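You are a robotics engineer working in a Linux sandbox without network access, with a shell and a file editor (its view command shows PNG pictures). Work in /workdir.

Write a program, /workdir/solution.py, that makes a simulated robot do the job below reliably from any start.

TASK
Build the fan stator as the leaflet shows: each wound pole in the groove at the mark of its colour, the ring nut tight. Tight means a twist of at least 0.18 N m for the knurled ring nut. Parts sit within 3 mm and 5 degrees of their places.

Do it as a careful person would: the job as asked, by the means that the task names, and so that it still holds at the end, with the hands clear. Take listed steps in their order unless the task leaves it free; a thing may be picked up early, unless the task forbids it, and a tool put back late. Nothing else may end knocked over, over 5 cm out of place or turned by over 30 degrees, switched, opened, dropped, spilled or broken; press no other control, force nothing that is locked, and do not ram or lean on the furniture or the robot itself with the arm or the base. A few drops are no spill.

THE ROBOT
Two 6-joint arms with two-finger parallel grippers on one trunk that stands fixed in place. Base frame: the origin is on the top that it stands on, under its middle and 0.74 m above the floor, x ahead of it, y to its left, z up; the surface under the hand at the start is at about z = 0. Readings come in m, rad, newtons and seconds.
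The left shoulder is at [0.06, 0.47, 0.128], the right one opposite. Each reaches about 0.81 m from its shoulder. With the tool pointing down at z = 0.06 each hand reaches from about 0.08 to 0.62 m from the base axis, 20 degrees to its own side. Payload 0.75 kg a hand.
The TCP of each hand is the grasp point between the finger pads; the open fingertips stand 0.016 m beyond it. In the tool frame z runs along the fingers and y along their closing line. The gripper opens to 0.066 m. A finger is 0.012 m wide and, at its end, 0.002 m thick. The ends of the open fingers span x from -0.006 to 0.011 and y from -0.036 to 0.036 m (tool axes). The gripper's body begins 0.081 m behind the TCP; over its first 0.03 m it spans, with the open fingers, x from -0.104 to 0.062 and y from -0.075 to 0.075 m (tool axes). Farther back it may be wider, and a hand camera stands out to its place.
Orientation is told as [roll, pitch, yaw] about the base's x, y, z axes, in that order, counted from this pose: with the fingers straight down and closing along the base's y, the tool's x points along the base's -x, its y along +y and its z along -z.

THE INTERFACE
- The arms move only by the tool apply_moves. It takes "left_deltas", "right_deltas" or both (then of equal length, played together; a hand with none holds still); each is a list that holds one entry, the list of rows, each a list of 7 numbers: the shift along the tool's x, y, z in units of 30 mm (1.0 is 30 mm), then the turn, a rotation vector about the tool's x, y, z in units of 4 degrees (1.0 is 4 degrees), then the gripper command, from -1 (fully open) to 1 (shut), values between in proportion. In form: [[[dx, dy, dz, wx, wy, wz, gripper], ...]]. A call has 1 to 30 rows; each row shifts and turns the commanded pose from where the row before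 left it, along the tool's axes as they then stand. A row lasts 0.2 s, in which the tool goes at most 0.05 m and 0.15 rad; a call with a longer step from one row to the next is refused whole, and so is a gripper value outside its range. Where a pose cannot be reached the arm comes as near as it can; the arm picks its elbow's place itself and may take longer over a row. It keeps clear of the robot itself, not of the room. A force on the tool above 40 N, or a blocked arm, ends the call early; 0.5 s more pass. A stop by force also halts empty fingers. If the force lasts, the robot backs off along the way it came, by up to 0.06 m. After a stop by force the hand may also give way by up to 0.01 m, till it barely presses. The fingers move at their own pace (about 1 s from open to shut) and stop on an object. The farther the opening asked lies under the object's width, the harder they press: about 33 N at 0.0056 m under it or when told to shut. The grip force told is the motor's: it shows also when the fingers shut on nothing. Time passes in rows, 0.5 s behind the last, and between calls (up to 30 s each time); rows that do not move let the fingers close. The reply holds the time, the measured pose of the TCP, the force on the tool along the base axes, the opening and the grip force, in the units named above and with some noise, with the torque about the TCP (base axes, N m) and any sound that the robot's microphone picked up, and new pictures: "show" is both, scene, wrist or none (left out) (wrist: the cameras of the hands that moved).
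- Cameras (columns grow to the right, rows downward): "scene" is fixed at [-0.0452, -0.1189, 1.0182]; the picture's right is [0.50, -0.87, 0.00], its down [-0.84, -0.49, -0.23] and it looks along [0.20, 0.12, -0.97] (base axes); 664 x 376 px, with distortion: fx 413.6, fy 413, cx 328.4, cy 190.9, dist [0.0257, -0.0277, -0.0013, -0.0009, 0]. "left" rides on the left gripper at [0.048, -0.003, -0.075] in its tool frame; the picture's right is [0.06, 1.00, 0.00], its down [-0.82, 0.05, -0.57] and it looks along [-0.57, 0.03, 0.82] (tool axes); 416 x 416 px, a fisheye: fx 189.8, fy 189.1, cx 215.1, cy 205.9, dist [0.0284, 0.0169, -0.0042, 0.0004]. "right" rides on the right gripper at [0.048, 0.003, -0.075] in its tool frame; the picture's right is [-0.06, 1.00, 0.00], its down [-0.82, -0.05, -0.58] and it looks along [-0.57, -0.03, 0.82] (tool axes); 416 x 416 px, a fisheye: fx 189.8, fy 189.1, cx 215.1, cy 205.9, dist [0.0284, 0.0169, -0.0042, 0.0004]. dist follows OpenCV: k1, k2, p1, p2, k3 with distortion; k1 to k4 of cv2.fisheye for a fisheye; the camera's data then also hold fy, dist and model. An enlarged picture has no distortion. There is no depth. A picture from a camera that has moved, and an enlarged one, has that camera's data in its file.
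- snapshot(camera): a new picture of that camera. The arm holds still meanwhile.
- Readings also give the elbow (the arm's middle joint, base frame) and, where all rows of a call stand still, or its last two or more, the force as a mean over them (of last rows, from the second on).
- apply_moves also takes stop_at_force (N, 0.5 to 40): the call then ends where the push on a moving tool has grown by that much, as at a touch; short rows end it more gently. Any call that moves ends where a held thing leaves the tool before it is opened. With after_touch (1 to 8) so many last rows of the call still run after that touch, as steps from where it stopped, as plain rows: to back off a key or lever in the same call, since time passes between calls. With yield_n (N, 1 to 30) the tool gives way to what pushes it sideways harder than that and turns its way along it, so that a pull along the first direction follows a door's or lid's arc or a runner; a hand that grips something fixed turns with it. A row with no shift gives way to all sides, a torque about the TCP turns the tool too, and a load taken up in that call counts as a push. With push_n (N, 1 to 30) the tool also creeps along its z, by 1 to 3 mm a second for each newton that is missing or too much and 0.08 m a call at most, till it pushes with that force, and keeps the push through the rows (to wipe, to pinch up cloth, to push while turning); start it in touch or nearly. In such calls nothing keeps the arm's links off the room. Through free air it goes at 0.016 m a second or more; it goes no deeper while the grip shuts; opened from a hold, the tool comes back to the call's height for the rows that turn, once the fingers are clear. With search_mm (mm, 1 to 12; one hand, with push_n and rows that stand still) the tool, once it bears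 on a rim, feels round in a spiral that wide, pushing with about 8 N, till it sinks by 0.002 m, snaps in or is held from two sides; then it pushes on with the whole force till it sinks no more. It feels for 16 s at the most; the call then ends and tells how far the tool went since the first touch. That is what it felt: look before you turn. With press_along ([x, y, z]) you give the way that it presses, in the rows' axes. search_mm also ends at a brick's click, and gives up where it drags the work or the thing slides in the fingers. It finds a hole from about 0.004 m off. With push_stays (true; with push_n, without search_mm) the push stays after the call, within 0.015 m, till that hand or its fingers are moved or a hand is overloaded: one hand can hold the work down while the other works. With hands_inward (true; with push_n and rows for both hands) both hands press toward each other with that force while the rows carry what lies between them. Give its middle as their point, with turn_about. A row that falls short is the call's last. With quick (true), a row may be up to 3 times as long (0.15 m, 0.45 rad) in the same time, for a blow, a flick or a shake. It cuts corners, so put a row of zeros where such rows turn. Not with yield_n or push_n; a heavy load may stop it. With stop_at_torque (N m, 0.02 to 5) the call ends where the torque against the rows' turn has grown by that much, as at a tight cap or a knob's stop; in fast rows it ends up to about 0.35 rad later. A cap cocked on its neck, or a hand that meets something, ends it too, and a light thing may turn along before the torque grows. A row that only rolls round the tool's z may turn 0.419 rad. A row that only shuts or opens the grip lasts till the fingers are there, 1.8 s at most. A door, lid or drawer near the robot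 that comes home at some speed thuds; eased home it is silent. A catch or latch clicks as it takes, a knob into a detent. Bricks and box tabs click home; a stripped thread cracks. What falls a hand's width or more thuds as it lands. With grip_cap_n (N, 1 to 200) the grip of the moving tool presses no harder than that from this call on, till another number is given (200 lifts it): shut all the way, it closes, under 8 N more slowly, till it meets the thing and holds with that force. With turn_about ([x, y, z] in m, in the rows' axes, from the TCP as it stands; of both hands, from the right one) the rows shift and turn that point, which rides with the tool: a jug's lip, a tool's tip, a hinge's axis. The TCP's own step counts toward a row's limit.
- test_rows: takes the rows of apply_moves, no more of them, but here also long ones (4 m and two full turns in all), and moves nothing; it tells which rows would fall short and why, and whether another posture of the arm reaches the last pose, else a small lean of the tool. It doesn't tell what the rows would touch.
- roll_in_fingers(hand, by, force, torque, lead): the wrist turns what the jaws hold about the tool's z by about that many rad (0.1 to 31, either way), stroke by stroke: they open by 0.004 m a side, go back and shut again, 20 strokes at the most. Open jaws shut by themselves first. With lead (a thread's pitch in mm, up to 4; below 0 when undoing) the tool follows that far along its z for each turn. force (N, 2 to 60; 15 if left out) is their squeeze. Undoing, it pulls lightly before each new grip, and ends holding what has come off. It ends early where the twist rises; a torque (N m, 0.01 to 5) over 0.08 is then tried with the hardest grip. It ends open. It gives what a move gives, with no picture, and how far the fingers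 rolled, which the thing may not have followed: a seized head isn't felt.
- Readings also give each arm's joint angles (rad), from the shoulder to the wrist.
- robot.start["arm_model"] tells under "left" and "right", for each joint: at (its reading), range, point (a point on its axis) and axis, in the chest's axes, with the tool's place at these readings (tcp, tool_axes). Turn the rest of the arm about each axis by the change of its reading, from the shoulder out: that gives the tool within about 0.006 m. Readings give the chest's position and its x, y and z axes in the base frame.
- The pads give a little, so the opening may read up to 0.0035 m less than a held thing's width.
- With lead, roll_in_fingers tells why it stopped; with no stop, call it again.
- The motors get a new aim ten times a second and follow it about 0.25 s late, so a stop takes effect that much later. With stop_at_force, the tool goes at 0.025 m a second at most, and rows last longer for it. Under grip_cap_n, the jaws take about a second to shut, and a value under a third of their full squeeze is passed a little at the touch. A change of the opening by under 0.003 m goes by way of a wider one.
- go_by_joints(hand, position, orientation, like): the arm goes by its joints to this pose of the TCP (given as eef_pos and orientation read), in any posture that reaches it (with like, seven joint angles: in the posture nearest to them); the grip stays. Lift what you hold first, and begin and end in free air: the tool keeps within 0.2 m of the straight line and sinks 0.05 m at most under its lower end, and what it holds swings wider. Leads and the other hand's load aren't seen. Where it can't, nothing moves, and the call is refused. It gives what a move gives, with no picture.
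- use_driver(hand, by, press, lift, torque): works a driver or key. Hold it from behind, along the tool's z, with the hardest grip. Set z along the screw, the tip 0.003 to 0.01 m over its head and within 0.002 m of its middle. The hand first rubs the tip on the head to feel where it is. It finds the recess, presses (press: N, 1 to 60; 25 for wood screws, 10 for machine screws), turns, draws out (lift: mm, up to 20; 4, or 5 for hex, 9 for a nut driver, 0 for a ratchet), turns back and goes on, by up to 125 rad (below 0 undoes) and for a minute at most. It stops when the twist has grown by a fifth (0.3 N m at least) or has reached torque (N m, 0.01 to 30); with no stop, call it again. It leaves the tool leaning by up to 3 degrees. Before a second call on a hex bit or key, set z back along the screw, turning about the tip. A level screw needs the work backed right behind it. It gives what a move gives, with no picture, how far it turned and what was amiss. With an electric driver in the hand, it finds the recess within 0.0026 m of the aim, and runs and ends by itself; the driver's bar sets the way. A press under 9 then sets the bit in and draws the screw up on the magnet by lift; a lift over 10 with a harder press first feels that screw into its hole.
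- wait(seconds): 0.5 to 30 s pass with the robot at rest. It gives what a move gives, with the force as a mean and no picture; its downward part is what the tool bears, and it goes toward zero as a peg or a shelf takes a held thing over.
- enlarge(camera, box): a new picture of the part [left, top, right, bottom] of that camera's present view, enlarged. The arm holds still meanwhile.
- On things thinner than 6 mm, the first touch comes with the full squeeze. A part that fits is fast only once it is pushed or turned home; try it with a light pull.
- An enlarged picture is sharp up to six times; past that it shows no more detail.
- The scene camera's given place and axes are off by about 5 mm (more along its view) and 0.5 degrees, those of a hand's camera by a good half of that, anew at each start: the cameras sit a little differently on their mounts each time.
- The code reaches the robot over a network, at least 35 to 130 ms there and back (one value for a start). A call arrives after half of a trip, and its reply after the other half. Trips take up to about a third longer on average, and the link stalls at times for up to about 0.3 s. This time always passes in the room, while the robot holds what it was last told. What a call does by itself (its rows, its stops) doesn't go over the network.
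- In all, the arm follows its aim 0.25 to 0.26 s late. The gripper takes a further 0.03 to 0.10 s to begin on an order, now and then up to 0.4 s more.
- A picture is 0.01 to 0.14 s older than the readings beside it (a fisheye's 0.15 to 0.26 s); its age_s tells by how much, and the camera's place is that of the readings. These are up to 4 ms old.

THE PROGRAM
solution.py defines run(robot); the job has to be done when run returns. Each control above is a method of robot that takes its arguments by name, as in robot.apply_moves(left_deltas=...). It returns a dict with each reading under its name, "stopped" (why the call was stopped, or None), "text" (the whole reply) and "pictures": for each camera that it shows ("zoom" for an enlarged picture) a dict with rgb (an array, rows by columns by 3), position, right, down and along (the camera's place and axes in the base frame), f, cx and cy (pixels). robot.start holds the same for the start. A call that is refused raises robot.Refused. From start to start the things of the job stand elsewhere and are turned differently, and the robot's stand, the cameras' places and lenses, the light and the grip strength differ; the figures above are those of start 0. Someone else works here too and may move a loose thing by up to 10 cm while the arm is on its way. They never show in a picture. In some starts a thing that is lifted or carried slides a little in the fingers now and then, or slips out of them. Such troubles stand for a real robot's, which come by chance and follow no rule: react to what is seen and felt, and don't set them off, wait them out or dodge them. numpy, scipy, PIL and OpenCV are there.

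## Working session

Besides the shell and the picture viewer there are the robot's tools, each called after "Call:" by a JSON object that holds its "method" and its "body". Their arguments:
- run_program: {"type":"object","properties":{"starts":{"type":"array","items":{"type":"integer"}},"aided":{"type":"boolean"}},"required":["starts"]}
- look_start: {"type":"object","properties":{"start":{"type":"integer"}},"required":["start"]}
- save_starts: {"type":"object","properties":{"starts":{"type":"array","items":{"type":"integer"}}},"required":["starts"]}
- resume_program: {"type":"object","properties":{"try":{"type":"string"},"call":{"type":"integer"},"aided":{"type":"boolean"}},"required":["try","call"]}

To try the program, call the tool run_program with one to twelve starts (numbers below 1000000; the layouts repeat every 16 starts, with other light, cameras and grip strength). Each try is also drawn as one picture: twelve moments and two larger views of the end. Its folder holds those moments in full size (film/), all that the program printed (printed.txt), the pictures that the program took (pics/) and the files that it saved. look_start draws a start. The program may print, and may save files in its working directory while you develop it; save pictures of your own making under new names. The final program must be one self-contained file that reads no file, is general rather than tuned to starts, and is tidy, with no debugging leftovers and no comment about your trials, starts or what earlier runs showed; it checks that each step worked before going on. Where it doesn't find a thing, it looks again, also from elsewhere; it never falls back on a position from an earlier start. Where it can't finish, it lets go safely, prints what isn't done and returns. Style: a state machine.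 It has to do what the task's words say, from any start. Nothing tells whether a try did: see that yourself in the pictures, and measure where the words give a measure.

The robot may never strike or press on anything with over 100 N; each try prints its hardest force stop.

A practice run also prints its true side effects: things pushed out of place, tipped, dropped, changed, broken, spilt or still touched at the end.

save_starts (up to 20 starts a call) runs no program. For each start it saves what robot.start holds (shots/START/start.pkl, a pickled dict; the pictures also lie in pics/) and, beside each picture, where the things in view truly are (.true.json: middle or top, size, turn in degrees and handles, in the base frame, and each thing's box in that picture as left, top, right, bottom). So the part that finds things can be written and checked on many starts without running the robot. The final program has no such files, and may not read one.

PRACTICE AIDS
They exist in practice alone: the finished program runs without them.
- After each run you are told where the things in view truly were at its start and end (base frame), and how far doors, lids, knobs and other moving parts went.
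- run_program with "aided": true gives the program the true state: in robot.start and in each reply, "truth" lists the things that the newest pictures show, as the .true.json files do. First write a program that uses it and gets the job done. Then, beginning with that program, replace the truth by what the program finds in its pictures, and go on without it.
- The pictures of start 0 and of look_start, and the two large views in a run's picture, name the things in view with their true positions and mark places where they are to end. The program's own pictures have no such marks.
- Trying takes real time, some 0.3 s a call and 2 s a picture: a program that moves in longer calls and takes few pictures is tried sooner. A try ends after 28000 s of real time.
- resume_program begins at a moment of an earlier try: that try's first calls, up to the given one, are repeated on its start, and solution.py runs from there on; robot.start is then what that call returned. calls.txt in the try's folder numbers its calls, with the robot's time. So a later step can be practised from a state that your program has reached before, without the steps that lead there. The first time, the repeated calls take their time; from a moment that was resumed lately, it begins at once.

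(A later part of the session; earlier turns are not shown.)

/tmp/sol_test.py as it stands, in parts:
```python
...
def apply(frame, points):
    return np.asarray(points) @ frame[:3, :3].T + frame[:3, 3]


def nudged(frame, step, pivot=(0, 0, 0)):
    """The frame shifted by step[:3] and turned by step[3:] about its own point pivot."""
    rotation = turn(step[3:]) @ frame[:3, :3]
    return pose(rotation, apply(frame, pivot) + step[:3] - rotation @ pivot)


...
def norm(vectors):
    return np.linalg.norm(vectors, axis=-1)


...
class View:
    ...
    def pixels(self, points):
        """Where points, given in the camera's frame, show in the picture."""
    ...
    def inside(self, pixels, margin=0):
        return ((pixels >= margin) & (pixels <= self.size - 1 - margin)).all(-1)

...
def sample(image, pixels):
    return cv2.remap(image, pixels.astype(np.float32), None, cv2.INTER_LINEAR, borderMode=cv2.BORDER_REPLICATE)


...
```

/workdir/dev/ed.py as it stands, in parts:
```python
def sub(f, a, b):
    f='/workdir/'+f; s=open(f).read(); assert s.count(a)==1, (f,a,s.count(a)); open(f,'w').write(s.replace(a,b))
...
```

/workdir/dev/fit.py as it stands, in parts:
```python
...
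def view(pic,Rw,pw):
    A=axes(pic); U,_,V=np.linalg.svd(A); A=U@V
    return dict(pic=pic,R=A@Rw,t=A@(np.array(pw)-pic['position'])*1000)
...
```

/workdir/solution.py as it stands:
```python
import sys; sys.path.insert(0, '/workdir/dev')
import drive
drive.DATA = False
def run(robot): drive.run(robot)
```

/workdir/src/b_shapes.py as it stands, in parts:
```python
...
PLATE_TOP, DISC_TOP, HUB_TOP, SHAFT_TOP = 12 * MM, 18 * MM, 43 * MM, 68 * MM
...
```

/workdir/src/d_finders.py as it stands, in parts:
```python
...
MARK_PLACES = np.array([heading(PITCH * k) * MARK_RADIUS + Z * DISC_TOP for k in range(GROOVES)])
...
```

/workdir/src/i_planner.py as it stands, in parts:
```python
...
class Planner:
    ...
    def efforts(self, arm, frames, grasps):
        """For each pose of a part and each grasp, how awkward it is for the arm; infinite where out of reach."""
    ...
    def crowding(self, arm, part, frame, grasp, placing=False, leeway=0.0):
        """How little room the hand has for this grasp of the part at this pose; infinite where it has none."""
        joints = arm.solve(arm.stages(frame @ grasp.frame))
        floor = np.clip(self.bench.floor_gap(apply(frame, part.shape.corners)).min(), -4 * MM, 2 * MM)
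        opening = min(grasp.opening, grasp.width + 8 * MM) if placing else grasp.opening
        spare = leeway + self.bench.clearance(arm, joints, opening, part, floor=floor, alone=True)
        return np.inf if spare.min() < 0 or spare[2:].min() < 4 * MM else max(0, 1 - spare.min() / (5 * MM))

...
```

```bash
cd /workdir && ls src dev keep | head -100 && grep -n "PLATE_TOP\|BOARD_TOP" src/*.py
```

```text
dev:
__pycache__
an1.py
ba.py
base.py
build.py
cal1.py
cal2.py
col1.py
col2.py
data1.py
drawlay.py
drive.py
ed.py
fit.py
fithub.py
fithub2.py
fitpole.py
harness.py
k1.py
k2.py
k3.py
layouts.py
ld.py
lib.py
m1.py
mont.py
off.py
plot.py
res.sh
rk.sh
show.py
st_ins.py
state_x1.pkl
stub.py
t1.py
t_blk.py
t_ex.py
t_flip.py
t_hub.py
t_load.py
t_mast.py
t_mc.py
t_nut.py
t_pins.py
t_plan.py
t_plan2.py
t_pole.py
t_rake.py
t_rake2.py
t_rake3.py
t_round.py
t_round2.py
t_self.py
t_snatch.py
t_valley.py
t_why.py
t_why2.py
t_yaw.py
v_ex.py
walls.py
x1.py
x10.py
x11.py
x2.py
x3.py
x4.py
x5.py
x6.py
x7.py
x8.py
x9.py
x_rake.py
x_twist.py

keep:
sol_043.py
sol_053pre.py
sol_063.py
sol_067.py
src_043
src_062
src_063
src_067
src_068

src:
a_geometry.py
b_shapes.py
c_camera.py
d_finders.py
e_arm.py
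f_calibration.py
g_bench.py
h_lookout.py
i_planner.py
m_job.py
src/b_shapes.py:104:PLATE_TOP, DISC_TOP, HUB_TOP, SHAFT_TOP = 12 * MM, 18 * MM, 43 * MM, 68 * MM
src/g_bench.py:3:BOARD_TOP = 8 * MM
```

```bash
cd /workdir && awk 'length > 130 {print FILENAME": "FNR": "length": "$0}' src/*.py; cat dev/ed.py; cat dev/build.py
```

```text
src/d_finders.py: 159: 132:         spots.append(cv2.blur(share, (5, 5)) + cv2.blur(cv2.dilate(share, np.ones((3, 3))), (3, 3)) - 2 * cv2.blur(share, (17, 17)))
src/d_finders.py: 185: 132:         return np.r_[(view.pixels(apply(nudged(frame, step), MARK_PLACES[numbers])) - pixels).ravel(), step * np.repeat([30, 8], 3)]
src/h_lookout.py: 171: 134:         near = [other for other in self.bench.parts if other is not part and other.loose and norm(other.middle - part.middle) < 0.075]
src/h_lookout.py: 237: 131:                 return sample(share, pixels).mean() + 0.1 * (1 - view.inside(pixels).mean()) + 0.3 * norm(part.middle - new.middle)
src/i_planner.py: 167: 140:         return np.isfinite(self.efforts(arm, [frame], [grasp])[0, 0]) and np.isfinite(self.crowding(arm, part, frame, grasp, leeway=1 * MM))
src/i_planner.py: 190: 131:         totals = self.efforts(arm, goals, [grasp for _, grasp in picks]) + [cost for cost, _ in picks] + np.reshape(costs, (-1, 1))
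def sub(f, a, b):
    f='/workdir/'+f; s=open(f).read(); assert s.count(a)==1, (f,a,s.count(a)); open(f,'w').write(s.replace(a,b))
def cut(f, a, b, new):
    """replace from the start of a up to (not including) b"""
    f='/workdir/'+f; s=open(f).read(); assert s.count(a)==1, (f,a,s.count(a)); i=s.index(a); j=s.index(b,i+1) if b else len(s); open(f,'w').write(s[:i]+new+s[j:])
"""concatenates src into one file"""
import glob, sys
parts = [open(f).read().rstrip('\n') for f in sorted(glob.glob('/workdir/src/[a-y]_*.py'))]
open(sys.argv[1] if len(sys.argv) > 1 else '/workdir/solution.py', 'w').write('\n\n\n'.join(parts) + '\n')
```

```bash
cd /workdir && sed -n 100,108p src/b_shapes.py; head -8 src/g_bench.py; grep -n "reach \*\* 5" -B12 -A8 src/e_arm.py; sed -n 160,192p src/i_planner.py; sed -n 155,162p src/d_finders.py; sed -n 182,188p src/d_finders.py; sed -n 168,174p src/h_lookout.py; sed -n 233,240p src/h_lookout.py
```

```text
# The hub's frame stands on the bench under the shaft; its x points at a red mark.
GROOVES = 9
PITCH = 2 * np.pi / GROOVES
MARKS = (RED, YELLOW, BLUE)
PLATE_TOP, DISC_TOP, HUB_TOP, SHAFT_TOP = 12 * MM, 18 * MM, 43 * MM, 68 * MM
MARK_RADIUS = 64.25 * MM


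def hub_solids():
# ---------------------------------------------------------------- what is on the bench, and what a hand may not touch

BOARD_TOP = 8 * MM
BOARD, PLATE = slab(-100, 100, 85, -20, 8), slab(-70, 70, 70, -20, 12)
# The leaflet's frame lies in the middle of its foot; it leans back along x.
LEAFLET = Shape([([(x, y, z) for x, z in ((-2, 0), (195, 0), (108, 268), (125, 268)) for y in (-212, 212)], NOTHING)], 1e4)
MAST = Shape([(prism(circle(52, 12), -20, 62), NOTHING), (prism(circle(38, 12), 0, 104), NOTHING),
              (np.vstack([prism(circle(23, 12), 89, 90), prism(circle(23, 12), 499, 500) - 145 * X]), NOTHING)], 1e4)
147-                orientation=Rotation.from_matrix(tcp[:3, :3] @ TOOL_DOWN).as_euler("xyz").tolist()))
148-
149-    def timed(self, path, stride):
150-        """Rows along a path of postures, at most stride (m) each, that start and end gently.
151-
152-        The farther the arm is stretched, the slower its shoulder may turn, or else it trails and the hand dips.
153-        """
154-        fine = np.vstack([np.linspace(a, b, 12, endpoint=False) for a, b in zip(path, path[1:])] + [path[-1]])
155-        frames = self.tcp(fine)
156-        turns = np.arccos(np.clip((np.einsum("nij,nij->n", frames[1:, :3, :3], frames[:-1, :3, :3]) - 1) / 2, -1, 1))
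157-        steps, reach = np.abs(np.diff(fine, axis=0)), norm((frames[1:, :3, 3] - self.shoulder)[:, :2])
158-        cost = np.max([norm(np.diff(frames[:, :3, 3], axis=0)) / stride, turns / min(0.135, 5 * stride),
159:                       steps.max(1) / 0.16, steps[:, 1] * np.maximum(reach ** 2 / (0.55 * stride), 190 * reach ** 5)], axis=0)
160-        done = np.r_[0, np.cumsum(cost + 1e-9)]
161-        count = int(done[-1]) + 2
162-        speeds = np.minimum(np.minimum(np.arange(count), np.arange(count)[::-1]) + 0.5, 1)
163-        marks = np.cumsum(speeds) / speeds.sum() * done[-1]
164-        return np.stack([np.interp(marks, done, column) for column in fine.T], -1)
165-
166-    def lag(self, joints, directions):
167-        """By how much weight and friction leave each joint off its command after a move in these directions."""
        floor = np.clip(self.bench.floor_gap(apply(frame, part.shape.corners)).min(), -4 * MM, 2 * MM)
        opening = min(grasp.opening, grasp.width + 8 * MM) if placing else grasp.opening
        spare = leeway + self.bench.clearance(arm, joints, opening, part, floor=floor, alone=True)
        return np.inf if spare.min() < 0 or spare[2:].min() < 4 * MM else max(0, 1 - spare.min() / (5 * MM))

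    def allows(self, arm, part, frame, grasp):
        """Whether a planned grasp still serves, now that the part has been seen from nearby."""
        return np.isfinite(self.efforts(arm, [frame], [grasp])[0, 0]) and np.isfinite(self.crowding(arm, part, frame, grasp, leeway=1 * MM))

    def repeats(self, arm, tool):
        """How often the arm has failed at about this frame of the tool."""
        return sum(one is arm and norm(difference(tool, other) * np.repeat([15, 1], 3)) < 0.4 for one, other in self.failed)

    def picks(self, arm, part, frame, grasps=None):
        """The best grasps, of these or of all, by which the arm can take the part from this pose, with their costs."""
        far = frame is part.frame and min(norm(part.middle - one.shoulder) for one in self.arms) > 0.62
        grasps = grasps or self.grasps[part.shape] + (snatches(part, arm.shoulder) if far else [])
        costs = self.efforts(arm, [frame], grasps)[0] + [grasp.cost for grasp in grasps]
        picks, served = [], []
        for index in np.argsort(costs)[:np.isfinite(costs).sum()]:
            grasp = grasps[index]
            key = tuple(grasp.frame[:3, :3].round(2).ravel())
            cost = np.inf if key in served else costs[index] + self.crowding(arm, part, frame, grasp)
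            if np.isfinite(cost):
                served.append(key)
                picks.append((cost + 1.5 * self.repeats(arm, frame @ grasp.frame), grasp))
        return picks

    def transfers(self, arm, part, picks, goals, costs=0.0):
        """Yields cost, grasp and the goal's number for the ways to put the part down, the likely best first."""
        totals = self.efforts(arm, goals, [grasp for _, grasp in picks]) + [cost for cost, _ in picks] + np.reshape(costs, (-1, 1))
        for index in np.argsort(totals, axis=None)[:min(np.isfinite(totals).sum(), 400)]:
            goal, pick = np.unravel_index(index, totals.shape)
        points = grid + place * Z
        pixels = view.project(points)
        visible = view.inside(pixels) & (apply(inverse(view.frame), points)[..., 2] > 0)
        share = sample(shares[k % 3], pixels) * np.float32(visible)
        spots.append(cv2.blur(share, (5, 5)) + cv2.blur(cv2.dilate(share, np.ones((3, 3))), (3, 3)) - 2 * cv2.blur(share, (17, 17)))
    found = []
    for yaw in np.arange(0, 360, 3) * DEG:
        steps = np.round(places @ turn(Z * yaw).T / cell).astype(int)
    numbers, pixels = map(np.array, zip(*matches))

    def misses(step):
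        return np.r_[(view.pixels(apply(nudged(frame, step), MARK_PLACES[numbers])) - pixels).ravel(), step * np.repeat([30, 8], 3)]

    return nudged(frame, least_squares(misses, np.zeros(6), loss="soft_l1", x_scale=0.01).x)

    def check_on(self, eye, part):
        """Brings the map up to date for a loose part and its surroundings."""
        near = [other for other in self.bench.parts if other is not part and other.loose and norm(other.middle - part.middle) < 0.075]
        if not self.revisit(eye, part):
            self.bench.parts.remove(part)
        for other in near:
            share = view.share(new.kind)

            def presence(part):
                pixels = view.project(part.middle + raster(12, 3 * MM))
                return sample(share, pixels).mean() + 0.1 * (1 - view.inside(pixels).mean()) + 0.3 * norm(part.middle - new.middle)

            parts.remove(min(alike, key=lambda part: presence(part) + (part.hold is not None)))
        parts.append(new)
```

```bash
cd /workdir && cat > /tmp/e.py <<'EOF'
import sys; sys.path.insert(0,'/workdir/dev')
from ed import *
sub('src/b_shapes.py', "PLATE_TOP, DISC_TOP, HUB_TOP, SHAFT_TOP = 12 * MM, 18 * MM, 43 * MM, 68 * MM", "DISC_TOP, HUB_TOP, SHAFT_TOP = 18 * MM, 43 * MM, 68 * MM")
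sub('src/g_bench.py', "BOARD_TOP = 8 * MM\n", "")
sub('src/i_planner.py', """        return np.isfinite(self.efforts(arm, [frame], [grasp])[0, 0]) and np.isfinite(self.crowding(arm, part, frame, grasp, leeway=1 * MM))""",
"""        reached = np.isfinite(self.efforts(arm, [frame], [grasp])[0, 0])
        return reached and np.isfinite(self.crowding(arm, part, frame, grasp, leeway=1 * MM))""")
sub('src/i_planner.py', """        totals = self.efforts(arm, goals, [grasp for _, grasp in picks]) + [cost for cost, _ in picks] + np.reshape(costs, (-1, 1))
""", """        totals = self.efforts(arm, goals, [grasp for _, grasp in picks])
        totals = totals + [cost for cost, _ in picks] + np.reshape(costs, (-1, 1))
""")
sub('src/d_finders.py', """        spots.append(cv2.blur(share, (5, 5)) + cv2.blur(cv2.dilate(share, np.ones((3, 3))), (3, 3)) - 2 * cv2.blur(share, (17, 17)))
""", """        widened = cv2.dilate(share, np.ones((3, 3)))
        spots.append(cv2.blur(share, (5, 5)) + cv2.blur(widened, (3, 3)) - 2 * cv2.blur(share, (17, 17)))
""")
sub('src/d_finders.py', """        return np.r_[(view.pixels(apply(nudged(frame, step), MARK_PLACES[numbers])) - pixels).ravel(), step * np.repeat([30, 8], 3)]
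""", """        expected = view.pixels(apply(nudged(frame, step), MARK_PLACES[numbers]))
        return np.r_[(expected - pixels).ravel(), step * np.repeat([30, 8], 3)]
""")
sub('src/h_lookout.py', """        near = [other for other in self.bench.parts if other is not part and other.loose and norm(other.middle - part.middle) < 0.075]
""", """        near = [other for other in self.bench.parts
                if other is not part and other.loose and norm(other.middle - part.middle) < 0.075]
""")
sub('src/h_lookout.py', """                return sample(share, pixels).mean() + 0.1 * (1 - view.inside(pixels).mean()) + 0.3 * norm(part.middle - new.middle)
""", """                unseen = 1 - view.inside(pixels).mean()
                return sample(share, pixels).mean() + 0.1 * unseen + 0.3 * norm(part.middle - new.middle)
""")
EOF
python /tmp/e.py && python dev/build.py && python -m pyflakes solution.py 2>&1 | head; python -c "
import solution; print('ok')"; wc -l solution.py; cp solution.py keep/sol_069.py; cp -r src keep/src_069; awk 'length > 130' solution.py
```

```text
python3.13: No module named pyflakes
ok
2470 solution.py
```

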